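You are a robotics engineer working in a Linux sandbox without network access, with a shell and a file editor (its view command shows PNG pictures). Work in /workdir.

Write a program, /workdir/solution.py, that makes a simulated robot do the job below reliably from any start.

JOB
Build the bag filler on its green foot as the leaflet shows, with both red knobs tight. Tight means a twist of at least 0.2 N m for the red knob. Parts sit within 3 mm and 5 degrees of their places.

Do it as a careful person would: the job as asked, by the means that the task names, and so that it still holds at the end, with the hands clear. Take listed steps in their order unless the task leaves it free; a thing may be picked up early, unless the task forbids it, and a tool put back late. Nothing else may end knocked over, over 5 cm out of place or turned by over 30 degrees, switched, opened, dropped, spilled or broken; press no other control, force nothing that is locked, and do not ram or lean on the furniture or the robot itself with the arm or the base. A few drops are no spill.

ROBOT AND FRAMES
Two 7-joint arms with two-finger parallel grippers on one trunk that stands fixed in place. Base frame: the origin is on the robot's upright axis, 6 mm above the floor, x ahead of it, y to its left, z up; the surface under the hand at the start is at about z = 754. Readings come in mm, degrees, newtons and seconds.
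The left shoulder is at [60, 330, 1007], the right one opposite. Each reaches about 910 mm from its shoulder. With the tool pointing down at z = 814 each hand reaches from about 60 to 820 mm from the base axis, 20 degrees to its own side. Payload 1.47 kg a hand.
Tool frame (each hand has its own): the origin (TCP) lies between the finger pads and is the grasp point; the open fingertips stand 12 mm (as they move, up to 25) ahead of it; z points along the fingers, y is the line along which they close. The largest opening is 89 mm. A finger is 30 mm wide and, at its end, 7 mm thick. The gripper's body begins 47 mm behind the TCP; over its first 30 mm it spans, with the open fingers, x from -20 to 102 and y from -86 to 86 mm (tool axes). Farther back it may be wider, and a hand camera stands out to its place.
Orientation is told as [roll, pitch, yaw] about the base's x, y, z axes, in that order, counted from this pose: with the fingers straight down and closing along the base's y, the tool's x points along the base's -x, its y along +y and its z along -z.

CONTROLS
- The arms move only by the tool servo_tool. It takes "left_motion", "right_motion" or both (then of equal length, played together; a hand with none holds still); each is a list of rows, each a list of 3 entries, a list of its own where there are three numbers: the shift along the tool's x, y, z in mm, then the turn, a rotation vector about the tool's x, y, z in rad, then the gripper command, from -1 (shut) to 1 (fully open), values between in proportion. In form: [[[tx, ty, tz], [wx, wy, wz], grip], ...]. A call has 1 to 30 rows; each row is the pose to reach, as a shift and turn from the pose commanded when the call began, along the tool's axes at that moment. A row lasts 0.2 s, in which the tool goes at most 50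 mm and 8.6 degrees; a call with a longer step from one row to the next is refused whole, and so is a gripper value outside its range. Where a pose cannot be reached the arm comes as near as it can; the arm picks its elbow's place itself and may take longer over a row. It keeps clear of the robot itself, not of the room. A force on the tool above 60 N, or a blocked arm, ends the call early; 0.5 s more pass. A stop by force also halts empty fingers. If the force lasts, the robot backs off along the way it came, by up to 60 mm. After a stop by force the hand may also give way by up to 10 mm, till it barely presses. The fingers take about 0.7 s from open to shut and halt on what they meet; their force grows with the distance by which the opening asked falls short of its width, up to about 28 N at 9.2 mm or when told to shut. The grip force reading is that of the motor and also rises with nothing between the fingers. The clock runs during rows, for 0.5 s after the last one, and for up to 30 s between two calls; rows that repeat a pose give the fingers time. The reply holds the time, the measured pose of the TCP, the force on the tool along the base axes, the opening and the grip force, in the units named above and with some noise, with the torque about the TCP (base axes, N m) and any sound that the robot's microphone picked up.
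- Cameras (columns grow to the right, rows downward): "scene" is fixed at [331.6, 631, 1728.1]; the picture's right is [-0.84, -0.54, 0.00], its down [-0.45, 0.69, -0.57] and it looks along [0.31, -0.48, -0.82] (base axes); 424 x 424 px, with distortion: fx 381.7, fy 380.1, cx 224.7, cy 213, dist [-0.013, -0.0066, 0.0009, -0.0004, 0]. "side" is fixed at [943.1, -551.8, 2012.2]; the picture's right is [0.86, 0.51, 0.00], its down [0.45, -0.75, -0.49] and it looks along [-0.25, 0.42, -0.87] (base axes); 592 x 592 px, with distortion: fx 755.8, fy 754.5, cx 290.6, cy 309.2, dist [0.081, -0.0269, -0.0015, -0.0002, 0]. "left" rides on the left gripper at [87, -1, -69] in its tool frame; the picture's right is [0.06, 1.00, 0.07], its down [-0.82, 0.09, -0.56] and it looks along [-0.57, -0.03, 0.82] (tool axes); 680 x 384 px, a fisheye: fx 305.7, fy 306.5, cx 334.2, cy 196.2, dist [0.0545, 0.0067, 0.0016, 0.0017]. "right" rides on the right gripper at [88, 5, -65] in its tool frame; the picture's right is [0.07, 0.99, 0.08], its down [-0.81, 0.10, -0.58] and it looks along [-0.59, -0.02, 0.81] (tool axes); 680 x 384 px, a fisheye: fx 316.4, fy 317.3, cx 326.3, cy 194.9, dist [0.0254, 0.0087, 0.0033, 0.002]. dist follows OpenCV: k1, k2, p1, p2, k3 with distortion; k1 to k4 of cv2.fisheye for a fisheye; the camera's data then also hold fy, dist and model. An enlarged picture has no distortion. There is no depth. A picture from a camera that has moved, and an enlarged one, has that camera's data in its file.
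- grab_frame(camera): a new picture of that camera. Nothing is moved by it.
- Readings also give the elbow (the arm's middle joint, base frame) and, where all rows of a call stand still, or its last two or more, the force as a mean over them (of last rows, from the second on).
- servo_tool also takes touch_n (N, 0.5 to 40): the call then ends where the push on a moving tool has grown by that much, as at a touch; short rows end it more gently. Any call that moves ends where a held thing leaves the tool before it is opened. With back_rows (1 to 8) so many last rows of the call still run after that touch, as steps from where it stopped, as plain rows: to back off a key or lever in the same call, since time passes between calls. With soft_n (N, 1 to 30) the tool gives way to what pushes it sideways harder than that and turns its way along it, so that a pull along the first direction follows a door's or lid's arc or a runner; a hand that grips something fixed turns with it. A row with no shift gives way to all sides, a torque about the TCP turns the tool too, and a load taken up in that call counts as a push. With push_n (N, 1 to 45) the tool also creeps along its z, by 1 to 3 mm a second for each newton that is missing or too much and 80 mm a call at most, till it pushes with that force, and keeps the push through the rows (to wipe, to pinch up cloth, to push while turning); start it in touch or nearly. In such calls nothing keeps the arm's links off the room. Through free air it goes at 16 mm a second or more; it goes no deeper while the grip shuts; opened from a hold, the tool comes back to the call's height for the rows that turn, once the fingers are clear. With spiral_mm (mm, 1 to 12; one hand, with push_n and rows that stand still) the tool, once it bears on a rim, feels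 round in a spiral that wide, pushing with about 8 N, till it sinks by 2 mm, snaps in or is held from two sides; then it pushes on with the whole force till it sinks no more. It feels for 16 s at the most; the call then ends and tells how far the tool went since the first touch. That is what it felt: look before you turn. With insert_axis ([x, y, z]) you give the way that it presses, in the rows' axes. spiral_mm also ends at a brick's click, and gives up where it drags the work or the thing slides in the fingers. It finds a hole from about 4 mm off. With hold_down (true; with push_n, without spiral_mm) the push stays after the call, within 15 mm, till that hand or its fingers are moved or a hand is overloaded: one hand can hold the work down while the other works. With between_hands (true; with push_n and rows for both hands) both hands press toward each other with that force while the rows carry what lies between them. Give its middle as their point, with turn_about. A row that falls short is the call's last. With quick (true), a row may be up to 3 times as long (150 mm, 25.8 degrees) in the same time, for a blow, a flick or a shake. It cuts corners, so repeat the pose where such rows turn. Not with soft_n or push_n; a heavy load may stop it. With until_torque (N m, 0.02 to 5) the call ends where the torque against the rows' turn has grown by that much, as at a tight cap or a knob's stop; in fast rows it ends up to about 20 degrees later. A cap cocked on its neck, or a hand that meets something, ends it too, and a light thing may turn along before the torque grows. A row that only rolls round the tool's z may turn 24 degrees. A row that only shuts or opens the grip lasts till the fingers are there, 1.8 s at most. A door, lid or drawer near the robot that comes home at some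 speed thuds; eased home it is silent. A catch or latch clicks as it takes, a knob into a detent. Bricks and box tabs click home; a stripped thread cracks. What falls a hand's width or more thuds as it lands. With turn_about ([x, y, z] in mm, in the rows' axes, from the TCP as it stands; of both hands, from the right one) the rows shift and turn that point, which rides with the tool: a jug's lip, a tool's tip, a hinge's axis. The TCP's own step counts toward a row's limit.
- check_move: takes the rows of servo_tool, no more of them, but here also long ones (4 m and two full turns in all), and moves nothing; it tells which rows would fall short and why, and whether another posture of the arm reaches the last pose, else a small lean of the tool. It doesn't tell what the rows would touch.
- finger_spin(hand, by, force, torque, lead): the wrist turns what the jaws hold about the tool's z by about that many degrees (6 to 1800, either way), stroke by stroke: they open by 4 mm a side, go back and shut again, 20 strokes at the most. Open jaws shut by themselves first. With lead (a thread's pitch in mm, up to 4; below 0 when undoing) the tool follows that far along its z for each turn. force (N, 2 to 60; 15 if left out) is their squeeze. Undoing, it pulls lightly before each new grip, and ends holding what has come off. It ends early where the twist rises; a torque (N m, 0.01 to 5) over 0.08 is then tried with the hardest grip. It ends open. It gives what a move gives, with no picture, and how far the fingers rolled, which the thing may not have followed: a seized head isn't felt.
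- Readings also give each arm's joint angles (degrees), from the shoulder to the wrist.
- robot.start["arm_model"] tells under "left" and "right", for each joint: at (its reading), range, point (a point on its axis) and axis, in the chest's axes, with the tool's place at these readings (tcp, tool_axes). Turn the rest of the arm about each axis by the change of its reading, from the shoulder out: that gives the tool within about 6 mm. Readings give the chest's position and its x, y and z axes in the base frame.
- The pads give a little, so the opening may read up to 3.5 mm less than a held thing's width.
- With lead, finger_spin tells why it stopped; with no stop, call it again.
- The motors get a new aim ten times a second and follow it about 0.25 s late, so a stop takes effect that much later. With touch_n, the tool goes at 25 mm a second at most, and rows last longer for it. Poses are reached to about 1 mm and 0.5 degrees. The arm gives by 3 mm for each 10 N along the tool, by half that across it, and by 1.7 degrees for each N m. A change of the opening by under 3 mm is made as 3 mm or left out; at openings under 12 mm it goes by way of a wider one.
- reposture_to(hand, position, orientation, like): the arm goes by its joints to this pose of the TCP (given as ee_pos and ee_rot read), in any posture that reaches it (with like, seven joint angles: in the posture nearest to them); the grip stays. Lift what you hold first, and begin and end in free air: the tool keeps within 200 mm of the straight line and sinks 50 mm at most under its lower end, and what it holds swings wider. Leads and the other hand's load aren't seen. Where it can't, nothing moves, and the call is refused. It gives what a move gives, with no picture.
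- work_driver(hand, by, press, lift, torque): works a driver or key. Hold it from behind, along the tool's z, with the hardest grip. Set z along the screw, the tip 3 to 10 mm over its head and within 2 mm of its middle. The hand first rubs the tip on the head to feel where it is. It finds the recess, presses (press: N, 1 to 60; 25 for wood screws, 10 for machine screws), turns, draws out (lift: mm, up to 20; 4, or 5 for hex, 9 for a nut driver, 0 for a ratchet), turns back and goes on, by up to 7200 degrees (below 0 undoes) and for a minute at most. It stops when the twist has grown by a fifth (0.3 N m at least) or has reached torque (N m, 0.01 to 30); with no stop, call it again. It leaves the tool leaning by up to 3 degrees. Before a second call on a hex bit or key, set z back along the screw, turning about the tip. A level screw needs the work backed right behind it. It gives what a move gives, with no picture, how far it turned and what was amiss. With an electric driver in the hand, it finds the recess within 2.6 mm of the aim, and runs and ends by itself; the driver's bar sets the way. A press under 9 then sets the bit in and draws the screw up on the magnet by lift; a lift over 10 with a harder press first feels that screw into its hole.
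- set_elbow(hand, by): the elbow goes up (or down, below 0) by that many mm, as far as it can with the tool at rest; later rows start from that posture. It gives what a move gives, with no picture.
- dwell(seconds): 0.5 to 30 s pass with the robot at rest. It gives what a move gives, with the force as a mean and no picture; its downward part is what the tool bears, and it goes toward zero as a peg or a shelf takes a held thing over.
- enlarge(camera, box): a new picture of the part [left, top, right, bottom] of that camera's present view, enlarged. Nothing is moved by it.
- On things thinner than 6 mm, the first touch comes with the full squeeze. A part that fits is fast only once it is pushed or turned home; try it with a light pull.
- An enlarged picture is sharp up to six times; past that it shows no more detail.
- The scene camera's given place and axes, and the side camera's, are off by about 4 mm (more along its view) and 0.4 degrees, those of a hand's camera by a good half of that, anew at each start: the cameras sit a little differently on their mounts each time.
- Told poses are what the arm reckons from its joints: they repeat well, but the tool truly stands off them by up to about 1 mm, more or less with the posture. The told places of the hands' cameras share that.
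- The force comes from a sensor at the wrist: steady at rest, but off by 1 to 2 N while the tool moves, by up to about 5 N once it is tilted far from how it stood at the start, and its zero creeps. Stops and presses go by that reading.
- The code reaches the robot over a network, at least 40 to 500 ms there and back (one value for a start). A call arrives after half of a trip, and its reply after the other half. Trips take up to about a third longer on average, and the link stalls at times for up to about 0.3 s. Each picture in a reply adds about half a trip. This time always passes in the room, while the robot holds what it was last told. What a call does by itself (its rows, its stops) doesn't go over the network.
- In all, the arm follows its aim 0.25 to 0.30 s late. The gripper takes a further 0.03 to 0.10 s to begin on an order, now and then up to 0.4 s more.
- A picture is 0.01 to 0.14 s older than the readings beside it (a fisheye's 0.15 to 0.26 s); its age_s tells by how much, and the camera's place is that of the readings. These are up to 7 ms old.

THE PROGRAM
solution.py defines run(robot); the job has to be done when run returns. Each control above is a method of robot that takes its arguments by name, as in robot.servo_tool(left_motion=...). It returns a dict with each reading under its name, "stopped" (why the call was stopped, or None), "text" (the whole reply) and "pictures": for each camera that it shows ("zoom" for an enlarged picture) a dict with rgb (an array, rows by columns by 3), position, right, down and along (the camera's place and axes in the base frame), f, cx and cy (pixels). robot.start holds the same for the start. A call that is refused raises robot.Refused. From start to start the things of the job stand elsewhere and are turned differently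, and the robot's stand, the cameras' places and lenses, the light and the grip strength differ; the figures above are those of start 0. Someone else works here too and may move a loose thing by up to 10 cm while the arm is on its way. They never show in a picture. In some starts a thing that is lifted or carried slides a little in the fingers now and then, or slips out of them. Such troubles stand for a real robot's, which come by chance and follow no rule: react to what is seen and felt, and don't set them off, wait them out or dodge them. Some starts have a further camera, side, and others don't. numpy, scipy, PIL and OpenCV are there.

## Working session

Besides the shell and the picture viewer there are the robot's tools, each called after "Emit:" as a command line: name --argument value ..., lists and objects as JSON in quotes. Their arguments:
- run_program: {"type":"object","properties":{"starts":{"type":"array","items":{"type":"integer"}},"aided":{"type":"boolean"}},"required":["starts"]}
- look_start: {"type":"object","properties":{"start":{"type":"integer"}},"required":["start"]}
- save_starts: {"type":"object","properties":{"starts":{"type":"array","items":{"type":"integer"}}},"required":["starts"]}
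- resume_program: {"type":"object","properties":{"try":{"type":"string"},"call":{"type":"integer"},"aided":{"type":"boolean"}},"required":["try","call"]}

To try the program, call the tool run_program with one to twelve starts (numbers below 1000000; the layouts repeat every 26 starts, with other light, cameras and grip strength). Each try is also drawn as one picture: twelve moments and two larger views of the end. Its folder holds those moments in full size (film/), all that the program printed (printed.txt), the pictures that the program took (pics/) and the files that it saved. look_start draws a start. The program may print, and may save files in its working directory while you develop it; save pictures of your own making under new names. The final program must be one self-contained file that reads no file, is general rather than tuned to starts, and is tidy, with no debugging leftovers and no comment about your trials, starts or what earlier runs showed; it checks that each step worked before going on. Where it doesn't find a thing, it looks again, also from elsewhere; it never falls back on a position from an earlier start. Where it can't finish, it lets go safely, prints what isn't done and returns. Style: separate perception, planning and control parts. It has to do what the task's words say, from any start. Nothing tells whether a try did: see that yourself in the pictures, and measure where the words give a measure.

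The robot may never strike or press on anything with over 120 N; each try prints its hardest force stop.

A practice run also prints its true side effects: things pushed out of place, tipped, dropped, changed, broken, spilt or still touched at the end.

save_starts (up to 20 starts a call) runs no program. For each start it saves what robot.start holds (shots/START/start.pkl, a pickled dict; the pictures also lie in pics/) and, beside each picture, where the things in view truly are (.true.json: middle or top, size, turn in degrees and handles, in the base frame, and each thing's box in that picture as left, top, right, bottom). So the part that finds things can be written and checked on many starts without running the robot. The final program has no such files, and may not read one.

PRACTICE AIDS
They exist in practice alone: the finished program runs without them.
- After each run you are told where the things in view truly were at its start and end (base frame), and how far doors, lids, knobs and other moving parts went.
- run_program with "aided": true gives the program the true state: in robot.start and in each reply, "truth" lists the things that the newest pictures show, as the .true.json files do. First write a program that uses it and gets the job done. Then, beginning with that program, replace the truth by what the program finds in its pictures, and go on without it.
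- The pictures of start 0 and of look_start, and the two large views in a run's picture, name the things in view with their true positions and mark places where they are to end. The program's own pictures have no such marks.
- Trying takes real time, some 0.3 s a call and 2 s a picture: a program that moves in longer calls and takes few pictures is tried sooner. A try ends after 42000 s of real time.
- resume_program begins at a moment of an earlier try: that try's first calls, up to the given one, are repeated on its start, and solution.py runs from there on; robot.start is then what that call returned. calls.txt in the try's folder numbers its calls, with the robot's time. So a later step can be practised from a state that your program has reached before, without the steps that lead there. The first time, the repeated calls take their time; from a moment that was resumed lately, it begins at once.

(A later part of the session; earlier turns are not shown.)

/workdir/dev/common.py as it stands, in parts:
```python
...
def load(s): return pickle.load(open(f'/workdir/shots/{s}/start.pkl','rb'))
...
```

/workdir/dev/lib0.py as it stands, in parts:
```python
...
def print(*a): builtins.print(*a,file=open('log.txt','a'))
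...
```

```bash
cd /workdir && cat src/f_control.py; cat dev/build.sh; ls dev
```

```text
# =============================================================================================
# Control: one hand
# =============================================================================================


class Trouble(Exception):
    """Something did not go as planned."""


class Hand:
    """An arm with its gripper and camera. hold is the pose of its load in the tool frame."""

    def __init__(self, robot, side):
        self.robot, self.side, self.sign = robot, side, 1 if side == "left" else -1
        self.load = self.hold = self.grasp = None
        self.read(robot.start)
        self.asked = self.opening
        self.lens = robot.grab_frame(camera=side)["pictures"][side]
        self.mount = inv(self.tool) @ camera_pose(self.lens)
        self.mount_error, self.white, self.calibrated = np.eye(4), np.ones(3), False

    def read(self, reply):
        rotation = Rotation.from_euler("xyz", reply[f"{self.side}_ee_rot"], degrees=True).as_matrix()
        self.tool = pose(reply[f"{self.side}_ee_pos"], rotation) @ DOWN
        self.opening = reply[f"{self.side}_gripper_width"]
        self.force = np.array(reply[f"{self.side}_contact_force"])
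        self.torque = np.array(reply[f"{self.side}_wrist_torque"])
        joints = reply[f"{self.side}_joint angles"]
        self.wound = abs(joints[4]) > 40
        self.stance = stance_of(self.side, self.tool)
        by_joint = 180 + self.sign * joints[6]
        self.stance[5] = by_joint + wrapped(self.stance[5] - by_joint)
        if self.load:
            self.load.pose = self.tool @ self.hold
            if self.opening < max(self.grasp.width - 7, 0.5):
                name, self.load = self.load.shape.name, None
                raise Trouble(f"the {name} slipped out of the fingers")

    def play(self, poses, **options):
        """Moves through tool poses, one a row; returns why it was stopped, or None.

        Rows count from the measured pose, so what the arm has fallen short of its aim is made up.
        """
        start, grip = self.tool, float(np.clip(2 * self.asked / FULL_OPENING - 1, -1, 1))
        poses = [where for ends in zip([start] + poses, poses) for where in stepped(*ends, 48, 8.2)]
        while poses:
            batch = list(itertools.takewhile(lambda where: gap(start, where)[1] < 140, poses[:30]))
            moves = [inv(start) @ where for where in batch]
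            rows = [[move[:3, 3].tolist(), vector_of(move).tolist(), grip] for move in moves]
            reply = self.robot.servo_tool(**{f"{self.side}_motion": rows}, **options)
            self.read(reply)
            if reply["stopped"]:
                return reply["stopped"]
            start, poses = batch[-1], poses[len(batch):]
        return None

    def glide(self, goal, step=12.0, **options):
        """Moves straight to a goal, step mm a row; returns why it was stopped, or None.

        The wrist sticks over very small turns, so a shift of the load's lower end stands in for those.
        """
        if gap(self.tool, goal)[1] < 0.5:
            end = self.hold[:3, 3] if self.load else np.zeros(3)
            goal = pose(carry(goal, end) - carry(self.tool, end)) @ self.tool
        return self.play(stepped(self.tool, goal, step, 4) + [goal], **options)

    def reposture(self, goal):
        """Goes by the joints to a tool pose, in the arm's usual posture."""
        angles = Rotation.from_matrix((goal @ DOWN)[:3, :3]).as_euler("xyz", degrees=True)
        self.read(self.robot.reposture_to(hand=self.side, position=goal[:3, 3].tolist(), orientation=angles.tolist(),
                                          like=USUAL_POSTURE))

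    def rest(self, rows=3):
        self.play([self.tool] * rows)

    def set_opening(self, opening):
        if abs(opening - self.asked) > 1:
            self.asked = opening
            self.rest(2)

    def take(self, thing, grasp, planned):
        """Shuts the fingers on a thing that lies as grasp says from the tool pose planned."""
        off = inv(self.tool) @ planned
        self.set_opening(0)
        if not max(grasp.width - 4.5, 0.5) < self.opening < grasp.width + 5:
            found = self.opening
            self.set_opening(grasp.opening)
            raise Trouble(f"the fingers closed to {found:.0f} mm on the {thing.shape.name}")
        centred = pose(off[:3, 3] * (1, 0, 1), rotation_of(vector_of(off) * (0, 1, 0)))
        self.load, self.grasp, self.hold = thing, grasp, centred @ inv(planned) @ thing.pose

    def release(self):
        """Opens the fingers and draws them back from the load."""
        self.load = None
        self.set_opening(self.grasp.opening)
        self.glide(backed(self.tool, self.grasp.approach))

    def picture(self, points=None):
        """A new picture: the whole one, or an enlarged one of the part that shows the points."""
        if points is None:
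            return self.robot.grab_frame(camera=self.side)["pictures"][self.side]
        camera = Camera(self.lens, self.tool @ self.mount, self.tool, [])
        pixels = np.clip(camera.project(points), 0, camera.size)
        half = np.clip(np.ptp(pixels, axis=0).max() / 2 + 22, 40, camera.size[1] / 2)
        middle = np.clip((pixels.min(0) + pixels.max(0)) / 2, half, camera.size - half)
        box = [int(value) for value in (*(middle - half), *(middle + half))]
        return self.robot.enlarge(camera=self.side, box=box)["pictures"]["zoom"]

    def view(self, points=None):
        """A new picture as a view. Edges right beside the pads are left out, as they mirror them."""
        return View(self.picture(points), self.tool, gripper_boxes(self.opening - 2.5), self.white).moved(self.mount_error)

    def calibrate(self):
        """Learns the camera's colour cast from the table, and its true place from the fingers."""
        self.white = white_of(self.picture()["rgb"])
        self.set_opening(FULL_OPENING)
        fingers = self.picture(carry(self.tool, FINGERS.edges[:, :3]))
        error = mount_error(View(fingers, self.tool, [], self.white))
        if error is not None:
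            self.mount_error, self.calibrated = error, True


# =============================================================================================
# Control: the job
# =============================================================================================

# Pairs of a far and a near station from which the hands look over the table:
# x, y to the hand's own side, and the camera's forward lean.
OVERVIEWS = [((565, 200, 2), (440, 220, 0)), ((600, 340, 10), (440, 170, 8))]
HOVER = 22.0
# Offsets, along the pads and across them, that are tried when a part does not go in where it was aimed.
MISSES = [(0, 0), (0, 0), (2.2, 0), (-2.2, 0), (0, 1.6), (0, -1.6), (4.2, 0), (-4.2, 0)]
SEATED, TIGHT, FIRM = 0.12, 0.2, 0.34  # N m: twists at which a knob bears on the plate, is tight, is left
MOST_TROUBLES, MOST_MOVES = 25, 70


class Builder:
    """Works through the leaflet's steps, looking before and after each."""

    def __init__(self, robot):
        self.robot, self.scene = robot, Scene()
        self.planner = Planner(self.scene)
        self.hands = {side: Hand(robot, side) for side in SHOULDERS}
        self.working = self.station = None

    # ----- moving about

    def travel(self, hand, goal, exactly=True):
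        """Takes a hand over all things to a goal, or at least to about its height."""
        way, self.station = self.planner.way(hand, goal), None
        stopped = hand.play(way + [goal]) if way else "there is no clear way"
        distance, angle = gap(hand.tool, goal) if exactly else (goal[2, 3] - hand.tool[2, 3] - 25, 0)
        if stopped or distance > 15 or angle > 5:
            self.planner.failed.append(goal)
            raise Trouble(f"the {hand.side} hand did not get to its goal: {stopped or 'it fell short'}")

    def park(self, hand):
        """Takes a hand aside; a wrist that has wound up is unwound on the way."""
        goal = tool_at(hand.side, np.array([390, 400 * hand.sign, ALOFT, 0, 0, 180]))
        if hand.wound:
            self.travel(hand, tool_at(hand.side, above(hand.side, np.r_[hand.stance[:5], 180], ALOFT)), exactly=False)
            hand.reposture(goal)
        elif gap(hand.tool, goal)[0] > 20:
            self.travel(hand, goal)

    def use(self, side):
        """The hand of a side, with the other one out of its way."""
        for hand in sorted(self.hands.values(), key=lambda hand: hand.side == side):
            if hand.side != side or hand.wound:
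                self.park(hand)
        self.working = self.hands[side]
        return self.working

    def reach_in(self, hand, tool):
        """Brings the open fingers round a thing, feeling for anything in their way."""
        for distance in (14, 4, 0):
            if hand.glide(backed(tool, distance), 5, touch_n=5):
                self.planner.failed.append(tool)
                raise Trouble("the fingers met something on their way in")

    # ----- looking

    def overlook(self, station):
        """Brings both hands to a station over the table."""
        x, y, forward = station
        for hand in sorted(self.hands.values(), key=lambda hand: hand.sign * hand.tool[1, 3]):
            lean = angle_between(UP, hand.mount[:3, 2]) + forward
            self.travel(hand, shift(x, y * hand.sign, ALOFT) @ turn("z", 180) @ turn("y", lean) @ DOWN)
            if not hand.calibrated:
                hand.calibrate()
            hand.set_opening(14)
        self.station = station

    def overviews(self, station, points=None):
        if station != self.station:
            self.overlook(station)
        return [hand.view(points) for hand in self.hands.values()]

    def survey(self):
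        """Finds all things on the table, looking from further stations while a part is missing."""
        for far, near in OVERVIEWS:

            @functools.lru_cache(maxsize=None)
            def enlarged(area):
                points = patches((area[0] - 40, area[2] + 40), (area[1] - 40, area[3] + 40), self.scene.table + np.r_[0, 120])
                return self.overviews(near if area[0] < 600 else far, points)

            self.scene.survey(self.overviews(far) + self.overviews(near), enlarged)
            missing = [shape.name for shape in self.scene.missing() if shape not in (BLOCK, BOARD)]
            if not missing:
                return
        raise Trouble("not found: " + ", ".join(missing))

    def look_at(self, hand, things):
        """Two close views of some things, from different sides."""
        hand.set_opening(FULL_OPENING)
        views = []
        while len(views) < 2:
            tool = self.planner.viewpoint(hand, things, views)
            if tool is None:
                raise Trouble(f"the {things[0].shape.name} is too far off for a close look")
            self.travel(hand, tool)
            views.append(hand.view(np.vstack([thing.skin for thing in things])))
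        return views

    def locate(self, hand, thing):
        """Measures a loose thing; returns the views that show it."""
        views, thing.seated = self.look_at(hand, [thing]), False
        if not self.scene.pin_down(thing, views):
            self.scene.forget(thing)
            raise Trouble(f"the {thing.shape.name} is not where it was seen")
        return views

    def inspect(self, hand):
        """Measures the foot and each part on it anew."""
        scene = self.scene
        seen = scene.refit_foot(self.look_at(hand, scene.built()))
        if not seen:
            raise Trouble("the foot is not where it was seen")
        correction, views = seen
        hand.mount_error = correction @ hand.mount_error
        for step in filter(scene.part_at, STEPS):
            part = scene.part_at(step)
            if not scene.refit_mounted(step, views):
                scene.forget(part)
                raise Trouble(f"the {step.name} is not in its place")

    def confirm(self, hand, thing):
        """A new view of a thing, which has to show it where it was measured."""
        view, screens = hand.view(thing.skin), self.scene.screens(thing)
        where = fit(thing.shape, thing.pose, [view], 1.0, (0.6, 0.6, 0.6, 0.3, 0.3, 1), screens)
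        if support(thing.shape, where, [view], screens)[0] < SHOWN or not alike(thing.shape, where, thing.pose, 3, 6):
            raise Trouble(f"the {thing.shape.name} has moved")
        return view

    def check_hold(self, hand, also=()):
        """Sees how the load sits in the fingers; returns the view, which also shows some other points."""
        view = hand.view(np.vstack([hand.load.skin, *also]))
        if self.scene.refit_held(hand.load, view, hand.tool, hand.grasp) < POSSIBLE:
            raise Trouble(f"it is unclear how the {hand.load.shape.name} sits in the fingers")
        hand.hold = inv(hand.tool) @ hand.load.pose
        return view

    # ----- handling parts

    def tow_foot(self, side):
        """Draws the bare foot over the table by one of its sockets."""
        hand, foot = self.use(side), self.scene.foot
        self.inspect(hand)
        tow = self.planner.tow()
        if tow:
            hand = self.use(tow.side)
            hand.set_opening(tow.grasp.opening)
            self.travel(hand, backed(tow.tools[0], tow.grasp.approach))
            self.confirm(hand, foot)
            self.reach_in(hand, tow.tools[0])
            hand.take(foot, tow.grasp, tow.tools[0])
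            stopped = hand.play(tow.tools[1:], touch_n=25)
            hand.release()
            foot.pose = levelled(FOOT, foot.pose)
            if stopped:
                self.planner.failed.append(tow.tools[0])
                raise Trouble("the foot did not slide freely")

    def pick(self, hand, thing, transfer, views):
        grasp, relative = transfer.grasp, inv(thing.pose) @ transfer.tool
        hand.set_opening(grasp.opening)
        self.travel(hand, backed(transfer.tool, grasp.approach))
        self.scene.refit(thing, views + [self.confirm(hand, thing)], 1.0, (1, 1, 1, 1, 1, 2))
        tool = thing.pose @ relative
        self.reach_in(hand, tool)
        hand.take(thing, grasp, tool)
        if hand.glide(self.planner.lifting(hand), 5, touch_n=12):
            self.planner.failed.append(tool)
            hand.glide(tool, 3, touch_n=15)
            hand.release()
            raise Trouble(f"the {thing.shape.name} did not come free")
        self.check_hold(hand)

    def lower(self, hand, seat, depth):
        """Lowers the load by feel toward the tool pose seat; returns how far above it the tool stopped."""
        for height in (depth + 10, depth + 5, depth + 3):
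            if hand.glide(raised(seat, height), 4, touch_n=4):
                break
        else:
            hand.glide(raised(seat, -3), 1.3, touch_n=3.5)
        return hand.tool[2, 3] - seat[2, 3]

    def lay_down(self, hand, stopover=None):
        """Sets the load down on a bare part of the table."""
        options = [(0.0, stopover, None)] if stopover is not None else self.planner.stopovers(hand.load)
        placings = [(cost + fall, self.planner.placing(hand, raised(where, fall)))
                    for cost, where, _ in options for fall in (2, 8)]
        best = cheapest((cost + placing[0], placing[1]) for cost, placing in placings if placing)
        if not best:
            raise Trouble(f"there is no place to lay the {hand.load.shape.name} down")
        self.travel(hand, raised(best[1], LIFT))
        self.lower(hand, raised(best[1], -6), 8)
        hand.glide(raised(hand.tool, 0.7))
        hand.release()

    def aim(self, hand, step, miss, roll=None):
        """Holds the load over its place and looks at both; returns the tool pose that seats it, offset by miss."""
        for _ in range(4):
            target = self.scene.target(step)
            placing = self.planner.placing(hand, target, roll)
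            if not placing or (step.shape is KNOB and placing[1][2, 2] > -0.97):
                raise Trouble(f"the {step.name} can't be put in as it is held")
            hover = raised(placing[1], step.depth + HOVER)
            place = inv(target) @ placing[1] @ hand.hold
            if max(gap(hand.tool, hover)) > 4:
                self.travel(hand, hover)
            view = self.check_hold(hand, [carry(target, corners(35, 35, step.depth))])
            if self.scene.refit_built(view) < SHOWN:
                raise Trouble("the foot is not where it was seen")
            seat = self.scene.target(step) @ place @ inv(hand.hold)
            if max(gap(seat, placing[1])) < 5:
                across = unit(seat[:3, 1] * (1, 1, 0))
                return pose(miss[0] * np.cross(across, UP) + miss[1] * across) @ seat
        raise Trouble(f"the {step.name} keeps sliding in the fingers")

    def insert(self, hand, step):
        """Puts the load into its place and lets go once it is seen to be in."""
        for miss in MISSES:
            seat = self.aim(hand, step, miss)
            entered = step.depth - min(6.0, step.depth / 2)
            short = self.lower(hand, seat, step.depth)
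            if 1.5 < short < entered:
                hand.glide(raised(hand.tool, -short - 2), 1.3, touch_n=8)
            if short < entered:
                self.check_hold(hand)
                if hand.load.pose[2, 3] - self.scene.target(step)[2, 3] < entered:
                    hand.glide(raised(hand.tool, 0.7))
                    part = hand.load
                    hand.release()
                    part.pose = min(equivalents(part.shape, self.scene.target(step)), key=lambda same: gap(same, part.pose)[1])
                    return
            hand.glide(raised(seat, step.depth + HOVER), 5)
        raise Trouble(f"the {step.name} does not go in")

    def start_thread(self, hand, step):
        """Sets the held knob on its stud and turns it until a light pull shows that the thread has taken."""
        for miss in MISSES:
            seat = raised(self.aim(hand, step, miss, roll=310), FREE_THREAD - 0.7)
            hand.rest()
            free = hand.force[2]
            if abs(self.lower(hand, seat, 1.0)) < 4:
                axis, start = hand.load.pose[:3, 3], raised(hand.tool, 0.3 * (hand.force[2] - free - 4))
                hand.play([raised(turned_about(axis, turn("z", -angle)) @ start, -THREAD_PITCH * angle / 360)
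                           for angle in np.arange(0, hand.stance[5] - 35, 8)], until_torque=TIGHT)
                screwed = raised(hand.tool, 0.3 * (hand.force[2] - free))
                hand.glide(raised(screwed, 2.5), 1)
                hand.rest()
                if hand.force[2] < free - 1.0:
                    hand.glide(screwed, 1)
                    knob, hand.load = hand.load, None
                    hand.set_opening(hand.grasp.width + 12)
                    knob.pose = raised(self.scene.target(step), FREE_THREAD - 1.5)
                    return knob
            hand.glide(raised(hand.tool, HOVER), 5)
        raise Trouble(f"the {step.name} does not take on its thread")

    def twist(self, hand, grasp):
        """Turns the knob between the open fingers on in small steps; returns the most twist that it bore at rest.

        The hand bears down on it meanwhile, so that the foot does not turn along on the table.
        """
        hand.rest()
        free, borne = hand.torque[2], 0.0
        hand.set_opening(0)
        hand.glide(raised(hand.tool, -3), 1)
        for number in range(14):
            if borne >= FIRM or (number >= 6 and borne < SEATED / 2):
                break
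            hand.play([hand.tool @ turn("z", 1.5)] * 3)
            borne = max(borne, hand.torque[2] - free)
        hand.glide(raised(hand.tool, 3), 1)
        hand.set_opening(grasp.width + 12)
        return borne

    def tighten(self, hand, knob):
        """Spins a knob that is on its thread down with the open fingers round it, until it is tight."""
        grasp = GRASPS[KNOB][0]
        roll = np.clip(hand.stance[5], 120, 240)
        tool = tool_at(hand.side, np.r_[knob.pose[:3, 3] + grasp.tool[:3, 3], 0, 0, roll])
        if gap(hand.tool, tool)[0] > 12:
            hand.set_opening(grasp.opening)
            self.travel(hand, backed(tool, grasp.approach))
            self.reach_in(hand, tool)
        for _ in range(2):
            hand.glide(tool)
        for _ in range(6):
            reply = self.robot.finger_spin(hand=hand.side, by=1800, lead=THREAD_PITCH, torque=SEATED)
            hand.read(reply)
            hand.asked = hand.opening
            knob.tight = bool(reply["stopped"]) and self.twist(hand, grasp) >= 1.25 * TIGHT
            if knob.tight:
                break
        knob.pose = raised(knob.pose, max(hand.tool[2, 3] - tool[2, 3], self.scene.table + PLATE_TOP - knob.pose[2, 3]))
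        hand.glide(backed(hand.tool, grasp.approach))
        if not knob.tight:
            raise Trouble("the knob does not get tight")

    # ----- the whole job

    def advance(self):
        """Makes the next move; returns True once a last look has shown that all is done."""
        scene, planner = self.scene, self.planner
        steps = scene.open_steps()
        if not steps:
            self.inspect(self.use(self.working.side))
            return not scene.open_steps()
        step, tow = steps[0], len(scene.built()) == 1 and planner.tow()
        if tow:
            self.tow_foot(tow.side)
        elif scene.part_at(step):
            hand = self.use(planner.nearer_side(scene.part_at(step).centre))
            self.inspect(hand)
            if scene.part_at(step):
                self.tighten(hand, scene.part_at(step))
        else:
            self.bring(step)
        return False

    def bring(self, step):
        """Takes a loose part to its place, or to a stopover on the way there."""
        scene, planner = self.scene, self.planner
        if not scene.loose(step.shape):
            raise Trouble(f"no {step.shape.name} is at hand")
        thing, sketch = planner.next_transfer(step)
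        hand = self.use(sketch.side if sketch else planner.nearer_side(thing.centre))
        self.inspect(hand)
        if scene.open_steps()[0] != step:
            return
        views = self.locate(hand, thing)
        thing.seated = thing in scene.built()
        if thing.seated:
            return
        plan = planner.transfer(thing, step, [hand.side])
        if not plan or not sketch or plan.cost > sketch.cost + 8:
            other = planner.next_transfer(step)[1]
            if other and (not plan or plan.cost > other.cost + 8):
                return
        if not plan:
            raise Trouble(f"there is no way to take the {thing.shape.name}")
        self.pick(hand, thing, plan, views)
        if plan.stopover is not None:
            self.lay_down(hand, plan.stopover)
        elif step.shape is KNOB:
            self.tighten(hand, self.start_thread(hand, step))
        else:
            self.insert(hand, step)

    def free_hands(self):
        """Lays down what the hands hold and draws them back from whatever is near."""
        for hand in self.hands.values():
            if not hand.load and self.planner.room().gaps(hand_hull(round(hand.opening)), hand.tool, 20).min() < 15:
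                hand.glide(backed(hand.tool, 60))
            if hand.wound:
                self.park(hand)
            if hand.load:
                self.lay_down(hand)

    def build(self):
        """Builds the filler; returns the names of the steps that could not be done."""
        troubles, surveyed, done = 0, False, False
        for _ in range(MOST_MOVES):
            try:
                if not surveyed:
                    self.free_hands()
                    self.survey()
                    surveyed = True
                done = self.advance()
            except (Trouble, self.robot.Refused) as trouble:
                print(f"Trouble: {trouble}")
                troubles, surveyed = troubles + 1, False
            if done or troubles > MOST_TROUBLES:
                break
        return [] if done else [step.name for step in self.scene.open_steps()] or ["last check"]

    def stand_clear(self):
        """Ends with empty hands out of the way. A load that gets no other place is set down right below."""
        for attempt in range(3):
            try:
                for hand in self.hands.values():
                    if attempt and hand.load:
                        hand.glide(raised(hand.tool, self.scene.table - hand.tool[2, 3]), 4, touch_n=3)
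                        hand.release()
                self.free_hands()
                for hand in self.hands.values():
                    self.park(hand)
                return
            except (Trouble, self.robot.Refused) as trouble:
                print(f"Trouble in clearing the hands: {trouble}")


def run(robot):
    builder = Builder(robot)
    undone = builder.build()
    builder.stand_clear()
    print("Not done: " + ", ".join(undone) if undone else "The bag filler is built and both knobs are tight.")
#!/bin/bash
# assemble src/ into dev/sol.py; "probe" also writes solution.py with the logging probe, "final" without it
cd /workdir; cat src/[a-z]_*.py > dev/sol.py
if [ "$1" = probe ]; then cat dev/sol.py dev/probe.py > solution.py; [ -n "$2" ] && echo "$2" >> solution.py; fi
if [ "$1" = final ]; then cp dev/sol.py solution.py; fi
true
ba.py
build.sh
bundle.py
common.py
data.py
e1.py
e2.py
e3.py
e4.py
ed.py
fing0.py
fing1.py
fing2.py
h1.py
h2.py
k1.py
k2.py
k3.py
k4.py
k5.py
lg
lib0.py
mc.py
meas0.py
meas1.py
p1.py
par13.pkl
probe.py
reg.py
reg_sol.pkl
reg_sol_old.pkl
rep.py
scene_a.jpg
scene_b.jpg
show.py
sol.py
sol_old.py
sv.py
t1.py
t2.py
t3.py
v0.py
v1.py
v2.py
v3.py
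v4.py
v5.py
w1.py
w2.py
w3.py
w4.py
w5.py
w6.py
w7.py
w8.py
w9.py
x1.py
z.jpg
z2.jpg
```

```bash
cd /workdir && cat dev/probe.py dev/lg dev/ed.py dev/show.py; ls runs/021_start110 | head; cat runs/021_start110/printed.txt | head -60
```

```text
# ---- development probe ----
import pickle as _pickle, traceback as _tb, time as _time
np.set_printoptions(suppress=True,precision=1,linewidth=200)
_run=run;_DROPS={}
_S=dict(t=0,pic=-1,truth=None,call=0,rec=[],pics={})
_NAMES={'foot':('green filler foot',18.5),'leg':('square leg',70.75),'cup':('white bag cup',49.5),'plate':('green bridge plate',5),'hopper':('orange hopper',48.5),'knob':('red knob',10.5),'leg block':('leg block',10),'hopper board':('hopper board',23)}
def _log(*a):
    with open('log.txt','a') as f: print(f"{_S['t']:.0f}s #{_S['call']}",*a,file=f)
def _err(thing,views=None):
    if thing.shape.name not in _NAMES: return ''
    n,cz=_NAMES[thing.shape.name];c=carry(thing.pose,[0,0,cz]);T=[t for t in _S['truth'] or [] if t['name']==n]
    s=f'{thing.shape.name}@{c} tilt {angle_between(UP,thing.pose[:3,2]):.1f}'
    if T: t=min(T,key=lambda t:norm(c-t['centre']));s+=f" err {c-t['centre']} ({t['tilt']})"
    return s
class _Robot:
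    def __init__(s,r): s.r=r;s.start=r.start;s.Refused=r.Refused
    def __getattr__(s,name):
        def f(**k):
            _S['call']+=1
            try: r=getattr(s.r,name)(**k)
            except Exception as e: _log('  !!',name,repr(e)[:300]);raise
            _S['t']=r.get('t',_S['t'])
            if r.get('pictures'):
                _S['pic']+=1;p=list(r['pictures'].values())[0];p['id']=_S['pic'];_S['truth']=r.get('truth');_S['pics'][p['id']]=dict({a:b for a,b in p.items() if a!='rgb'},truth=[t for t in r.get('truth') or [] if t['name'] in [v[0] for v in _NAMES.values()]])
            elif 'left_ee_pos' in r:
                h=k.get('hand') or ('left' if 'left_motion' in k else 'right');rows=k.get(h+'_motion',[])
                ex={a:b for a,b in r.items() if a not in('text','truth','pictures','chest position','chest axes','t') and not a.startswith(('left_','right_','stopped')) and 'allow a turn' not in a}
                _log('    .',name[:6],h[0],len(rows),{a:b for a,b in k.items() if 'motion' not in a} or '',r[h+'_ee_pos'],r[h+'_ee_rot'],'F',r[h+'_contact_force'],r[h+'_wrist_torque'],'w',r[h+'_gripper_width'],'J',np.array(r[h+'_joint angles'][4:]).round(),(r['stopped'] or '')[:150],ex or '')
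            return r
        return f
def _wrap(cls,name,snap=False):
    g=getattr(cls,name)
    def f(self,*a,**k):
        t0=_time.process_time()
        if snap:
            def enc(x):
                if isinstance(x,Thing): return ('thing',self.things.index(x))
                if isinstance(x,View): return ('view',x.picture['id'],x.camera,x.white,x.opening,x.tool)
                if isinstance(x,list) and x and isinstance(x[0],View): return ('list',[enc(v) for v in x])
                if isinstance(x,Step): return ('step',STEPS.index(x))
                if isinstance(x,Grasp): return ('grasp',tuple(x))
                return ('raw',None if callable(x) else x)
            e=dict(f=name,t=_S['t'],table=self.table,edge=self.edge,spots=self.bare_spots,things=[(t.shape.name,t.pose,t.tight) for t in self.things],a=[enc(x) for x in a],k=k);_S['rec'].append(e);n=len(_S['rec'])-1
        else: _log('>',name,*[x.side if isinstance(x,Hand) else x.shape.name if isinstance(x,(Thing,Step)) else f'cost {x.cost:.1f} lean {angle_between(-UP,x.grasp.tool[:3,2]):.0f} at {x.grasp.tool[:3,3]} open {x.grasp.opening} relay {x.stopover is not None}' if isinstance(x,Transfer) else '' for x in a])
        th=None if not snap else a[0] if isinstance(a[0],Thing) else self.foot if name in('refit_built','refit_foot') else self.part_at(a[0]) if name=='refit_mounted' else None
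        before=th and th.pose
        r=g(self,*a,**k)
        if snap:
            e['after']=[(t.shape.name,t.pose,t.tight) for t in self.things]
            _log(f'  ={name}[{n}] pic{_S["pic"]}',None if r is None else f'{rating(FOOT,self.foot.pose,r[1],self.screens(self.foot)):.2f} cam {r[0][:3,3]} {10*np.degrees(vector_of(r[0]))}' if name=='refit_foot' else round(float(r),2),f'{_time.process_time()-t0:.0f}s',*([_err(th),'moved %.1f %.1f'%misfit(th.shape,before,th.pose)] if th else ['\n        '+_err(t) for t in self.things]))
        elif name in('lower','twist'): _log('  %s %.2f'%(name,r))
        return r
    setattr(cls,name,f)
def run(robot):
    for n in('refit','refit_held','refit_built','refit_foot','survey','pin_down','refit_mounted'): _wrap(Scene,n,True)
    for n in('survey','inspect','locate','tow_foot','pick','lower','lay_down','aim','insert','start_thread','tighten','twist'): _wrap(Builder,n)
    v=Hand.view
    def view(self,*a): r=v(self,*a);r.opening=self.opening;r.white=self.white;_S['pics'][r.picture['id']]['view']=('view',r.picture['id'],r.camera,r.white,r.opening,self.tool);return r
    Hand.view=view
    tr=Builder.travel;rng=np.random.default_rng(int(abs(robot.start['left_ee_pos'][0]*10)+robot.start['pictures']['scene']['rgb'].sum()%9973));left=dict(_DROPS)
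    def travel(self,hand,goal,**kw):
        if hand.load and left.get(hand.load.shape.name,0)>0 and gap(hand.tool,goal)[0]>60:
            left[hand.load.shape.name]-=1;way=self.planner.way(hand,goal);k=int(rng.integers(1,len(way)-1));_log('DROP',hand.load.shape.name,k,len(way));self.station=None
            hand.play(way[:k]);hand.asked=hand.grasp.width+10;hand.play(way[k:k+3]);hand.asked=0;hand.rest(4)
        return tr(self,hand,goal,**kw)
    Builder.travel=travel
    i=Trouble.__init__
    def init(self,m): _log('TROUBLE',m);i(self,m)
    Trouble.__init__=init
    try: _run(_Robot(robot))
    except Exception: print(_tb.format_exc()[-600:]);_log(_tb.format_exc())
    _log('END');_pickle.dump((_S['rec'],_S['pics']),open('rec.pkl','wb'))
#!/bin/bash
# lg RUN [from [to]] : steps; with V=1 also the motions
awk -v a=${2:-0} -v b=${3:-99999} '{if($2~/^#/){n=substr($2,2)+0}; if(n>=a&&n<=b)print}' /workdir/runs/$1*/log.txt | ( [ -n "$V" ] && cat || grep -v '    \. ' ) | grep -v '^ *$' | sed -e 's/  */ /g' -e 's/\[ /[/g' -e 's/servo_ //' -e "s/'//g" -e 's/, / /g' | cut -c1-${W:-170}
def sub(f,*pairs):
    p='/workdir/'+(f if '/' in f else [x for x in __import__('glob').glob('src/'+f+'_*.py',root_dir='/workdir')][0]);s=open(p).read()
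    for a,b in zip(pairs[::2],pairs[1::2]):
        if isinstance(a,tuple):
            assert s.count(a[0])==1,(a[0],s.count(a[0]));i=s.index(a[0]);j=s.index(a[1],i+1) if a[1] else len(s);s=s[:i]+b+s[j:]
        else:
            assert s.count(a)==1,(a,s.count(a));s=s.replace(a,b)
    open(p,'w').write(s)
from rep import *
R=Run(sys.argv[1]);ids=[int(x) for x in sys.argv[3:]]
sheet([R.pic(i)['rgb'] for i in ids],'z.jpg',min(len(ids),1800//int(sys.argv[2])),int(sys.argv[2]),ids)
log.txt
pics
printed.txt
solution.py
Trouble: the leg slipped out of the fingers
Trouble: the cup slipped out of the fingers
Trouble: the cup is not where it was seen
Trouble: the cup is not where it was seen
Trouble: the cup is not where it was seen
Trouble: the cup is not where it was seen
Trouble: the cup is not where it was seen
Trouble: the cup is not where it was seen
Trouble: the cup is not where it was seen
Trouble: the cup is not where it was seen
Trouble: the cup is not where it was seen
Trouble: the cup is not where it was seen
Trouble: the cup is not where it was seen
Trouble: the cup is not where it was seen
Trouble: the cup is not where it was seen
Trouble: the cup is not where it was seen
Trouble: the left hand did not get to its goal: stopped in row 17 (left hand): the force on the tool passed its limit at 60 N (the readings are from after the stop); the commanded pose is now the measured one
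Trouble: the cup is not where it was seen
Trouble: the cup is not where it was seen
Trouble: the cup is not where it was seen
Trouble: the cup is not where it was seen
```

```bash
cd /workdir && dev/lg 021_start110 | grep -n -E "DROP|TROUBLE|=survey|cup@" | head -40 | cut -c1-170; ls runs/021_start110/pics | wc -l; ls runs/021_start110/pics | sed -n 200,230p | tr '\n' ' '
```

```text
4:49s #24 =survey[0] pic13 None 22s 
14: cup@[799.6 -75.9 809.3] tilt 0.6 err [1.6 0.1 -0.7] (0) 
28:136s #61 DROP leg 5 11
29:142s #64 TROUBLE the leg slipped out of the fingers
33:167s #86 =survey[9] pic36 None 7s 
43: cup@[798.9 -76.1 809. ] tilt 0.6 err [0.9 -0.1 -1. ] (0) 
80:345s #160 =refit[33] pic56 0.93 0s cup@[797.9 -75.9 810.2] tilt 0.0 err [-0.1 0.1 0.2] (0) moved 1.5 0.6
81:345s #160 =pin_down[32] pic56 1.0 0s cup@[797.9 -75.9 810.2] tilt 0.0 err [-0.1 0.1 0.2] (0) moved 1.5 0.6
83:349s #163 =refit[34] pic57 0.85 0s cup@[797.9 -75.9 810.2] tilt 0.1 err [-0.1 0.1 0.2] (0) moved 0.1 0.1
84:361s #169 =refit_held[35] pic58 1.07 0s cup@[797.1 -75.1 864.9] tilt 0.1 err [0.1 -0.1 -0.1] (0) moved 0.6 0.1
87:361s #169 DROP cup 13 24
88:369s #172 TROUBLE the cup slipped out of the fingers
92:448s #229 =survey[36] pic96 None 37s 
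102: cup@[343.1 151. 790.8] tilt 90.7 err [136.1 242. 718.8] (90) 
108:501s #241 =refit[43] pic100 0.23 0s cup@[343.1 151. 790.8] tilt 90.7 err [136.1 242. 718.8] (90) moved 0.0 0.0
109:501s #241 =refit[44] pic100 0.44 0s cup@[321.7 160.6 780.6] tilt 85.3 err [114.7 251.6 708.6] (90) moved 0.0 0.0
110:501s #241 =pin_down[42] pic100 0.0 1s cup@[321.7 160.6 780.6] tilt 85.3 err [114.7 251.6 708.6] (90) moved 25.5 95.8
111:501s #241 TROUBLE the cup is not where it was seen
115:619s #308 =survey[45] pic138 None 42s 
125: cup@[770. -204.7 768.2] tilt 88.5 err [563. -113.7 696.2] (90) 
131:672s #323 =refit[52] pic142 0.0 0s cup@[770. -204.7 768.2] tilt 88.5 err [563. -113.7 696.2] (90) moved 0.0 0.0
132:672s #323 =refit[53] pic142 0.0 0s cup@[772. -196.7 771.6] tilt 98.0 err [565. -105.7 699.6] (90) moved 0.0 0.0
133:672s #323 =pin_down[51] pic142 0.0 1s cup@[772. -196.7 771.6] tilt 98.0 err [565. -105.7 699.6] (90) moved 8.9 9.4
134:672s #323 TROUBLE the cup is not where it was seen
138:807s #396 =survey[54] pic196 None 82s 
148: cup@[818.4 561.8 777.4] tilt 99.5 err [611.4 652.8 705.4] (90) 
154:861s #408 =refit[61] pic200 0.4 0s cup@[818.4 561.8 777.4] tilt 99.5 err [611.4 652.8 705.4] (90) moved 0.0 0.0
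155:861s #408 =pin_down[60] pic200 0.0 1s cup@[818.4 561.8 777.4] tilt 99.5 err [611.4 652.8 705.4] (90) moved 0.0 0.0
156:861s #408 TROUBLE the cup is not where it was seen
160:946s #467 =survey[62] pic242 None 35s 
170: cup@[819.5 572.1 780.7] tilt 94.0 err [612.5 663.1 708.7] (90) 
176:994s #478 =refit[69] pic246 0.08 0s cup@[819.5 572.1 780.7] tilt 94.0 err [612.5 663.1 708.7] (90) moved 0.0 0.0
177:994s #478 =refit[70] pic246 0.38 0s cup@[846.1 556.5 802.4] tilt 88.1 err [639.1 647.5 730.4] (90) moved 0.0 0.0
178:994s #478 =pin_down[68] pic246 0.0 1s cup@[846.1 556.5 802.4] tilt 88.1 err [639.1 647.5 730.4] (90) moved 37.8 6.9
179:994s #478 TROUBLE the cup is not where it was seen
183:1080s #537 =survey[71] pic288 None 36s 
193: cup@[823.9 571.3 780.4] tilt 88.4 err [616.9 662.3 708.4] (90) 
199:1132s #549 =refit[78] pic292 0.13 0s cup@[823.9 571.3 780.4] tilt 88.4 err [616.9 662.3 708.4] (90) moved 0.0 0.0
200:1132s #549 =pin_down[77] pic292 0.0 1s cup@[823.9 571.3 780.4] tilt 88.4 err [616.9 662.3 708.4] (90) moved 0.0 0.0
201:1132s #549 TROUBLE the cup is not where it was seen
1540
1108_zoom.png 1109_zoom.json 1109_zoom.png 1110_zoom.json 1110_zoom.png 1111_zoom.json 1111_zoom.png 1112_zoom.json 1112_zoom.png 1113_zoom.json 1113_zoom.png 1114_zoom.json 1114_zoom.png 1117_zoom.json 1117_zoom.png 1118_zoom.json 1118_zoom.png 1121_zoom.json 1121_zoom.png 1122_zoom.json 1122_zoom.png 1123_zoom.json 1123_zoom.png 1124_zoom.json 1124_zoom.png 1125_zoom.json 1125_zoom.png 1126_zoom.json 1126_zoom.png 1127_zoom.json 1127_zoom.png 
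```

```bash
cd /workdir && V=1 W=260 dev/lg 021_start110 1085 1096 | grep -v "^ *[a-z ]*@" | tail -12; ls shots | head -40 | tr '\n' ' '; python3 - <<'E'
import json,glob
f=sorted(glob.glob('/workdir/shots/6/pics/*.true.json'))
for g in f[:4]:
    d=json.load(open(g))
    print(g)
    for t in (d if isinstance(d,list) else d.get('things',d)):
        print('  ',t['name'],t.get('centre'),t.get('size'),t.get('turn',t.get('yaw')))
    
E
```

```text
2180s #1090 . l 22 [594.5 243.9 1008.9] [-10.6 4.6 104.2] F [0.0 -0.2 0.5] [0.03 0.0 0.01] w 88.8 J [-2. 56. -65.] 
2182s #1091 . l 8 [584.4 245.1 1008.0] [-14.7 -3.9 66.4] F [0.2 -0.4 0.4] [0.06 0.04 0.01] w 88.8 J [0. 50. -105.] 
2182s #1092 =refit_foot[161] pic606 0.81 cam [0. 0. 0.] [0.6 0.2 0.4] 1s foot@[632. 235.6 770.6] tilt 0.0 err [-0. 0.6 -0.4] (0) moved 2.5 0.2
2182s #1092 =refit_mounted[162] pic606 1.0 0s leg@[712.2 235.5 834.9] tilt 0.1 err [0.2 -0.5 -1.1] (0) moved 0.1 0.4
2182s #1092 =refit_mounted[163] pic606 1.0 0s leg@[551.8 235.2 834.8] tilt 0.1 err [-0.2 1.2 -1.2] (0) moved 0.2 0.3
2182s #1092 > locate left cup
2189s #1093 . l 25 [753.3 393.5 923.2] [9.2 30.9 -154.8] F [0.0 -0.1 0.4] [0.01 0.01 -0.01] w 88.8 J [1. 20. 17.] 
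2193s #1094 . l 19 [861.7 471.7 883.4] [42.5 -1.0 -76.4] F [-2.4 0.4 2.5] [0.05 0.17 0.03] w 89.5 J [28. 16. 78.] stopped in row 17 (left hand): the force on the tool passed its limit at 60 N (the readings are from after the stop); the commanded pose is now th
2193s #1094 TROUBLE the left hand did not get to its goal: stopped in row 17 (left hand): the force on the tool passed its limit at 60 N (the readings are from after the stop); the commanded pose is now the measured one
2193s #1094 > survey
2198s #1095 . r 17 [565.5 -199.4 1090.0] [-0.3 37.3 179.9] F [-1.6 -0.1 -0.2] [0.0 -0.22 0.01] w 13.5 J [-9. 32. 23.] {stops so far: 1 the hardest at 60 N}
2203s #1096 . l 24 [563.2 200.1 1089.3] [0.4 33.5 -179.8] F [0.2 -0.2 0.6] [0.02 0.06 0.0] w 88.8 J [-22. 40. 31.] {stops so far: 1 the hardest at 60 N}
0 1 10 11 12 13 14 15 16 17 18 19 2 20 21 22 23 24 25 3 4 5 6 7 8 9 /workdir/shots/6/pics/000_left.true.json
   green filler foot [703.0, 232.0, 771.0] [210.0, 110.0, 37.0] 6.0
   square leg [655.0, 457.0, 830.0] [18.0, 18.0, 142.0] 80.0
   square leg [648.0, 388.0, 830.0] [18.0, 18.0, 142.0] -94.0
   white bag cup [798.0, -76.0, 810.0] [52.0, 52.0, 99.0] -157.0
   green bridge plate [713.0, -28.0, 776.0] [190.0, 52.0, 10.0] 105.0
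   orange hopper [825.0, 25.0, 812.0] [90.0, 90.0, 97.0] 136.0
   red knob [590.0, 466.0, 783.0] [31.0, 30.0, 21.0] 11.0
   red knob [589.0, 406.0, 783.0] [31.0, 30.0, 21.0] -36.0
   white counting dish [602.0, -394.0, 769.0] [120.0, 117.0, 32.0] -59.0
   leg block [627.0, 425.0, 763.0] [130.0, 100.0, 20.0] -96.0
/workdir/shots/6/pics/000_right.true.json
   green filler foot [703.0, 232.0, 771.0] [210.0, 110.0, 37.0] 6.0
   square leg [655.0, 457.0, 830.0] [18.0, 18.0, 142.0] 80.0
   square leg [648.0, 388.0, 830.0] [18.0, 18.0, 142.0] -94.0
   white bag cup [798.0, -76.0, 810.0] [52.0, 52.0, 99.0] -157.0
   green bridge plate [713.0, -28.0, 776.0] [190.0, 52.0, 10.0] 105.0
   orange hopper [825.0, 25.0, 812.0] [90.0, 90.0, 97.0] 136.0
   red knob [590.0, 466.0, 783.0] [31.0, 30.0, 21.0] 11.0
   red knob [589.0, 406.0, 783.0] [31.0, 30.0, 21.0] -36.0
   white counting dish [602.0, -394.0, 769.0] [120.0, 117.0, 32.0] -59.0
   leg block [627.0, 425.0, 763.0] [130.0, 100.0, 20.0] -96.0
/workdir/shots/6/pics/000_scene.true.json
   green filler foot [703.0, 232.0, 771.0] [210.0, 110.0, 37.0] 6.0
   square leg [655.0, 457.0, 830.0] [18.0, 18.0, 142.0] 80.0
   square leg [648.0, 388.0, 830.0] [18.0, 18.0, 142.0] -94.0
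   white bag cup [798.0, -76.0, 810.0] [52.0, 52.0, 99.0] -157.0
   green bridge plate [713.0, -28.0, 776.0] [190.0, 52.0, 10.0] 105.0
   orange hopper [825.0, 25.0, 812.0] [90.0, 90.0, 97.0] 136.0
   red knob [590.0, 466.0, 783.0] [31.0, 30.0, 21.0] 11.0
   red knob [589.0, 406.0, 783.0] [31.0, 30.0, 21.0] -36.0
   white counting dish [602.0, -394.0, 769.0] [120.0, 117.0, 32.0] -59.0
   leg block [627.0, 425.0, 763.0] [130.0, 100.0, 20.0] -96.0
/workdir/shots/6/pics/000_side.true.json
   green filler foot [703.0, 232.0, 771.0] [210.0, 110.0, 37.0] 6.0
   square leg [655.0, 457.0, 830.0] [18.0, 18.0, 142.0] 80.0
   square leg [648.0, 388.0, 830.0] [18.0, 18.0, 142.0] -94.0
   white bag cup [798.0, -76.0, 810.0] [52.0, 52.0, 99.0] -157.0
   green bridge plate [713.0, -28.0, 776.0] [190.0, 52.0, 10.0] 105.0
   orange hopper [825.0, 25.0, 812.0] [90.0, 90.0, 97.0] 136.0
   red knob [590.0, 466.0, 783.0] [31.0, 30.0, 21.0] 11.0
   red knob [589.0, 406.0, 783.0] [31.0, 30.0, 21.0] -36.0
   white counting dish [602.0, -394.0, 769.0] [120.0, 117.0, 32.0] -59.0
   leg block [627.0, 425.0, 763.0] [130.0, 100.0, 20.0] -96.0
```

```bash
cd /workdir && python3 - <<'E'
import cv2,numpy as np
ims=[]
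for s in (6,3,12,24):
    a=cv2.imread(f'shots/{s}/pics/000_scene.png');ims.append(cv2.resize(a,(560,560)))
top=np.hstack(ims[:3])
a=cv2.imread('runs/021_start110/pics/'+sorted([f for f in __import__('os').listdir('runs/021_start110/pics') if f.endswith('left.png')])[3])
b=cv2.imread('runs/021_start110/pics/'+sorted([f for f in __import__('os').listdir('runs/021_start110/pics') if f.endswith('left.png')])[2])
bot=np.hstack([cv2.resize(a,(840,474)),cv2.resize(b,(840,474))])
cv2.imwrite('dev/z.jpg',np.vstack([top,bot]))
E
python3 - <<'E'
import json,glob
for s in range(26):
    out={}
    for g in glob.glob(f'/workdir/shots/{s}/pics/*.true.json'):
        d=json.load(open(g))
        for t in (d if isinstance(d,list) else d.get('things',d)):
            out[t['name']]=t
    print(s,[(n,t['centre'],t['size'],t.get('turn',t.get('yaw'))) for n,t in out.items() if 'leaf' in n or 'carton' in n or n=='leg block'], [n for n in out if not any(k in n for k in ('foot','leg','cup','plate','hopper','knob','leaf','carton'))])
E
```

```text
0 [('leg block', [632.0, 234.0, 764.0], [130.0, 100.0, 20.0], -81.0)] []
1 [('leg block', [629.0, 201.0, 775.0], [130.0, 100.0, 20.0], -83.0)] []Traceback (most recent call last):
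  File "<stdin>", line 8, in <module>
KeyError: 'size'
```

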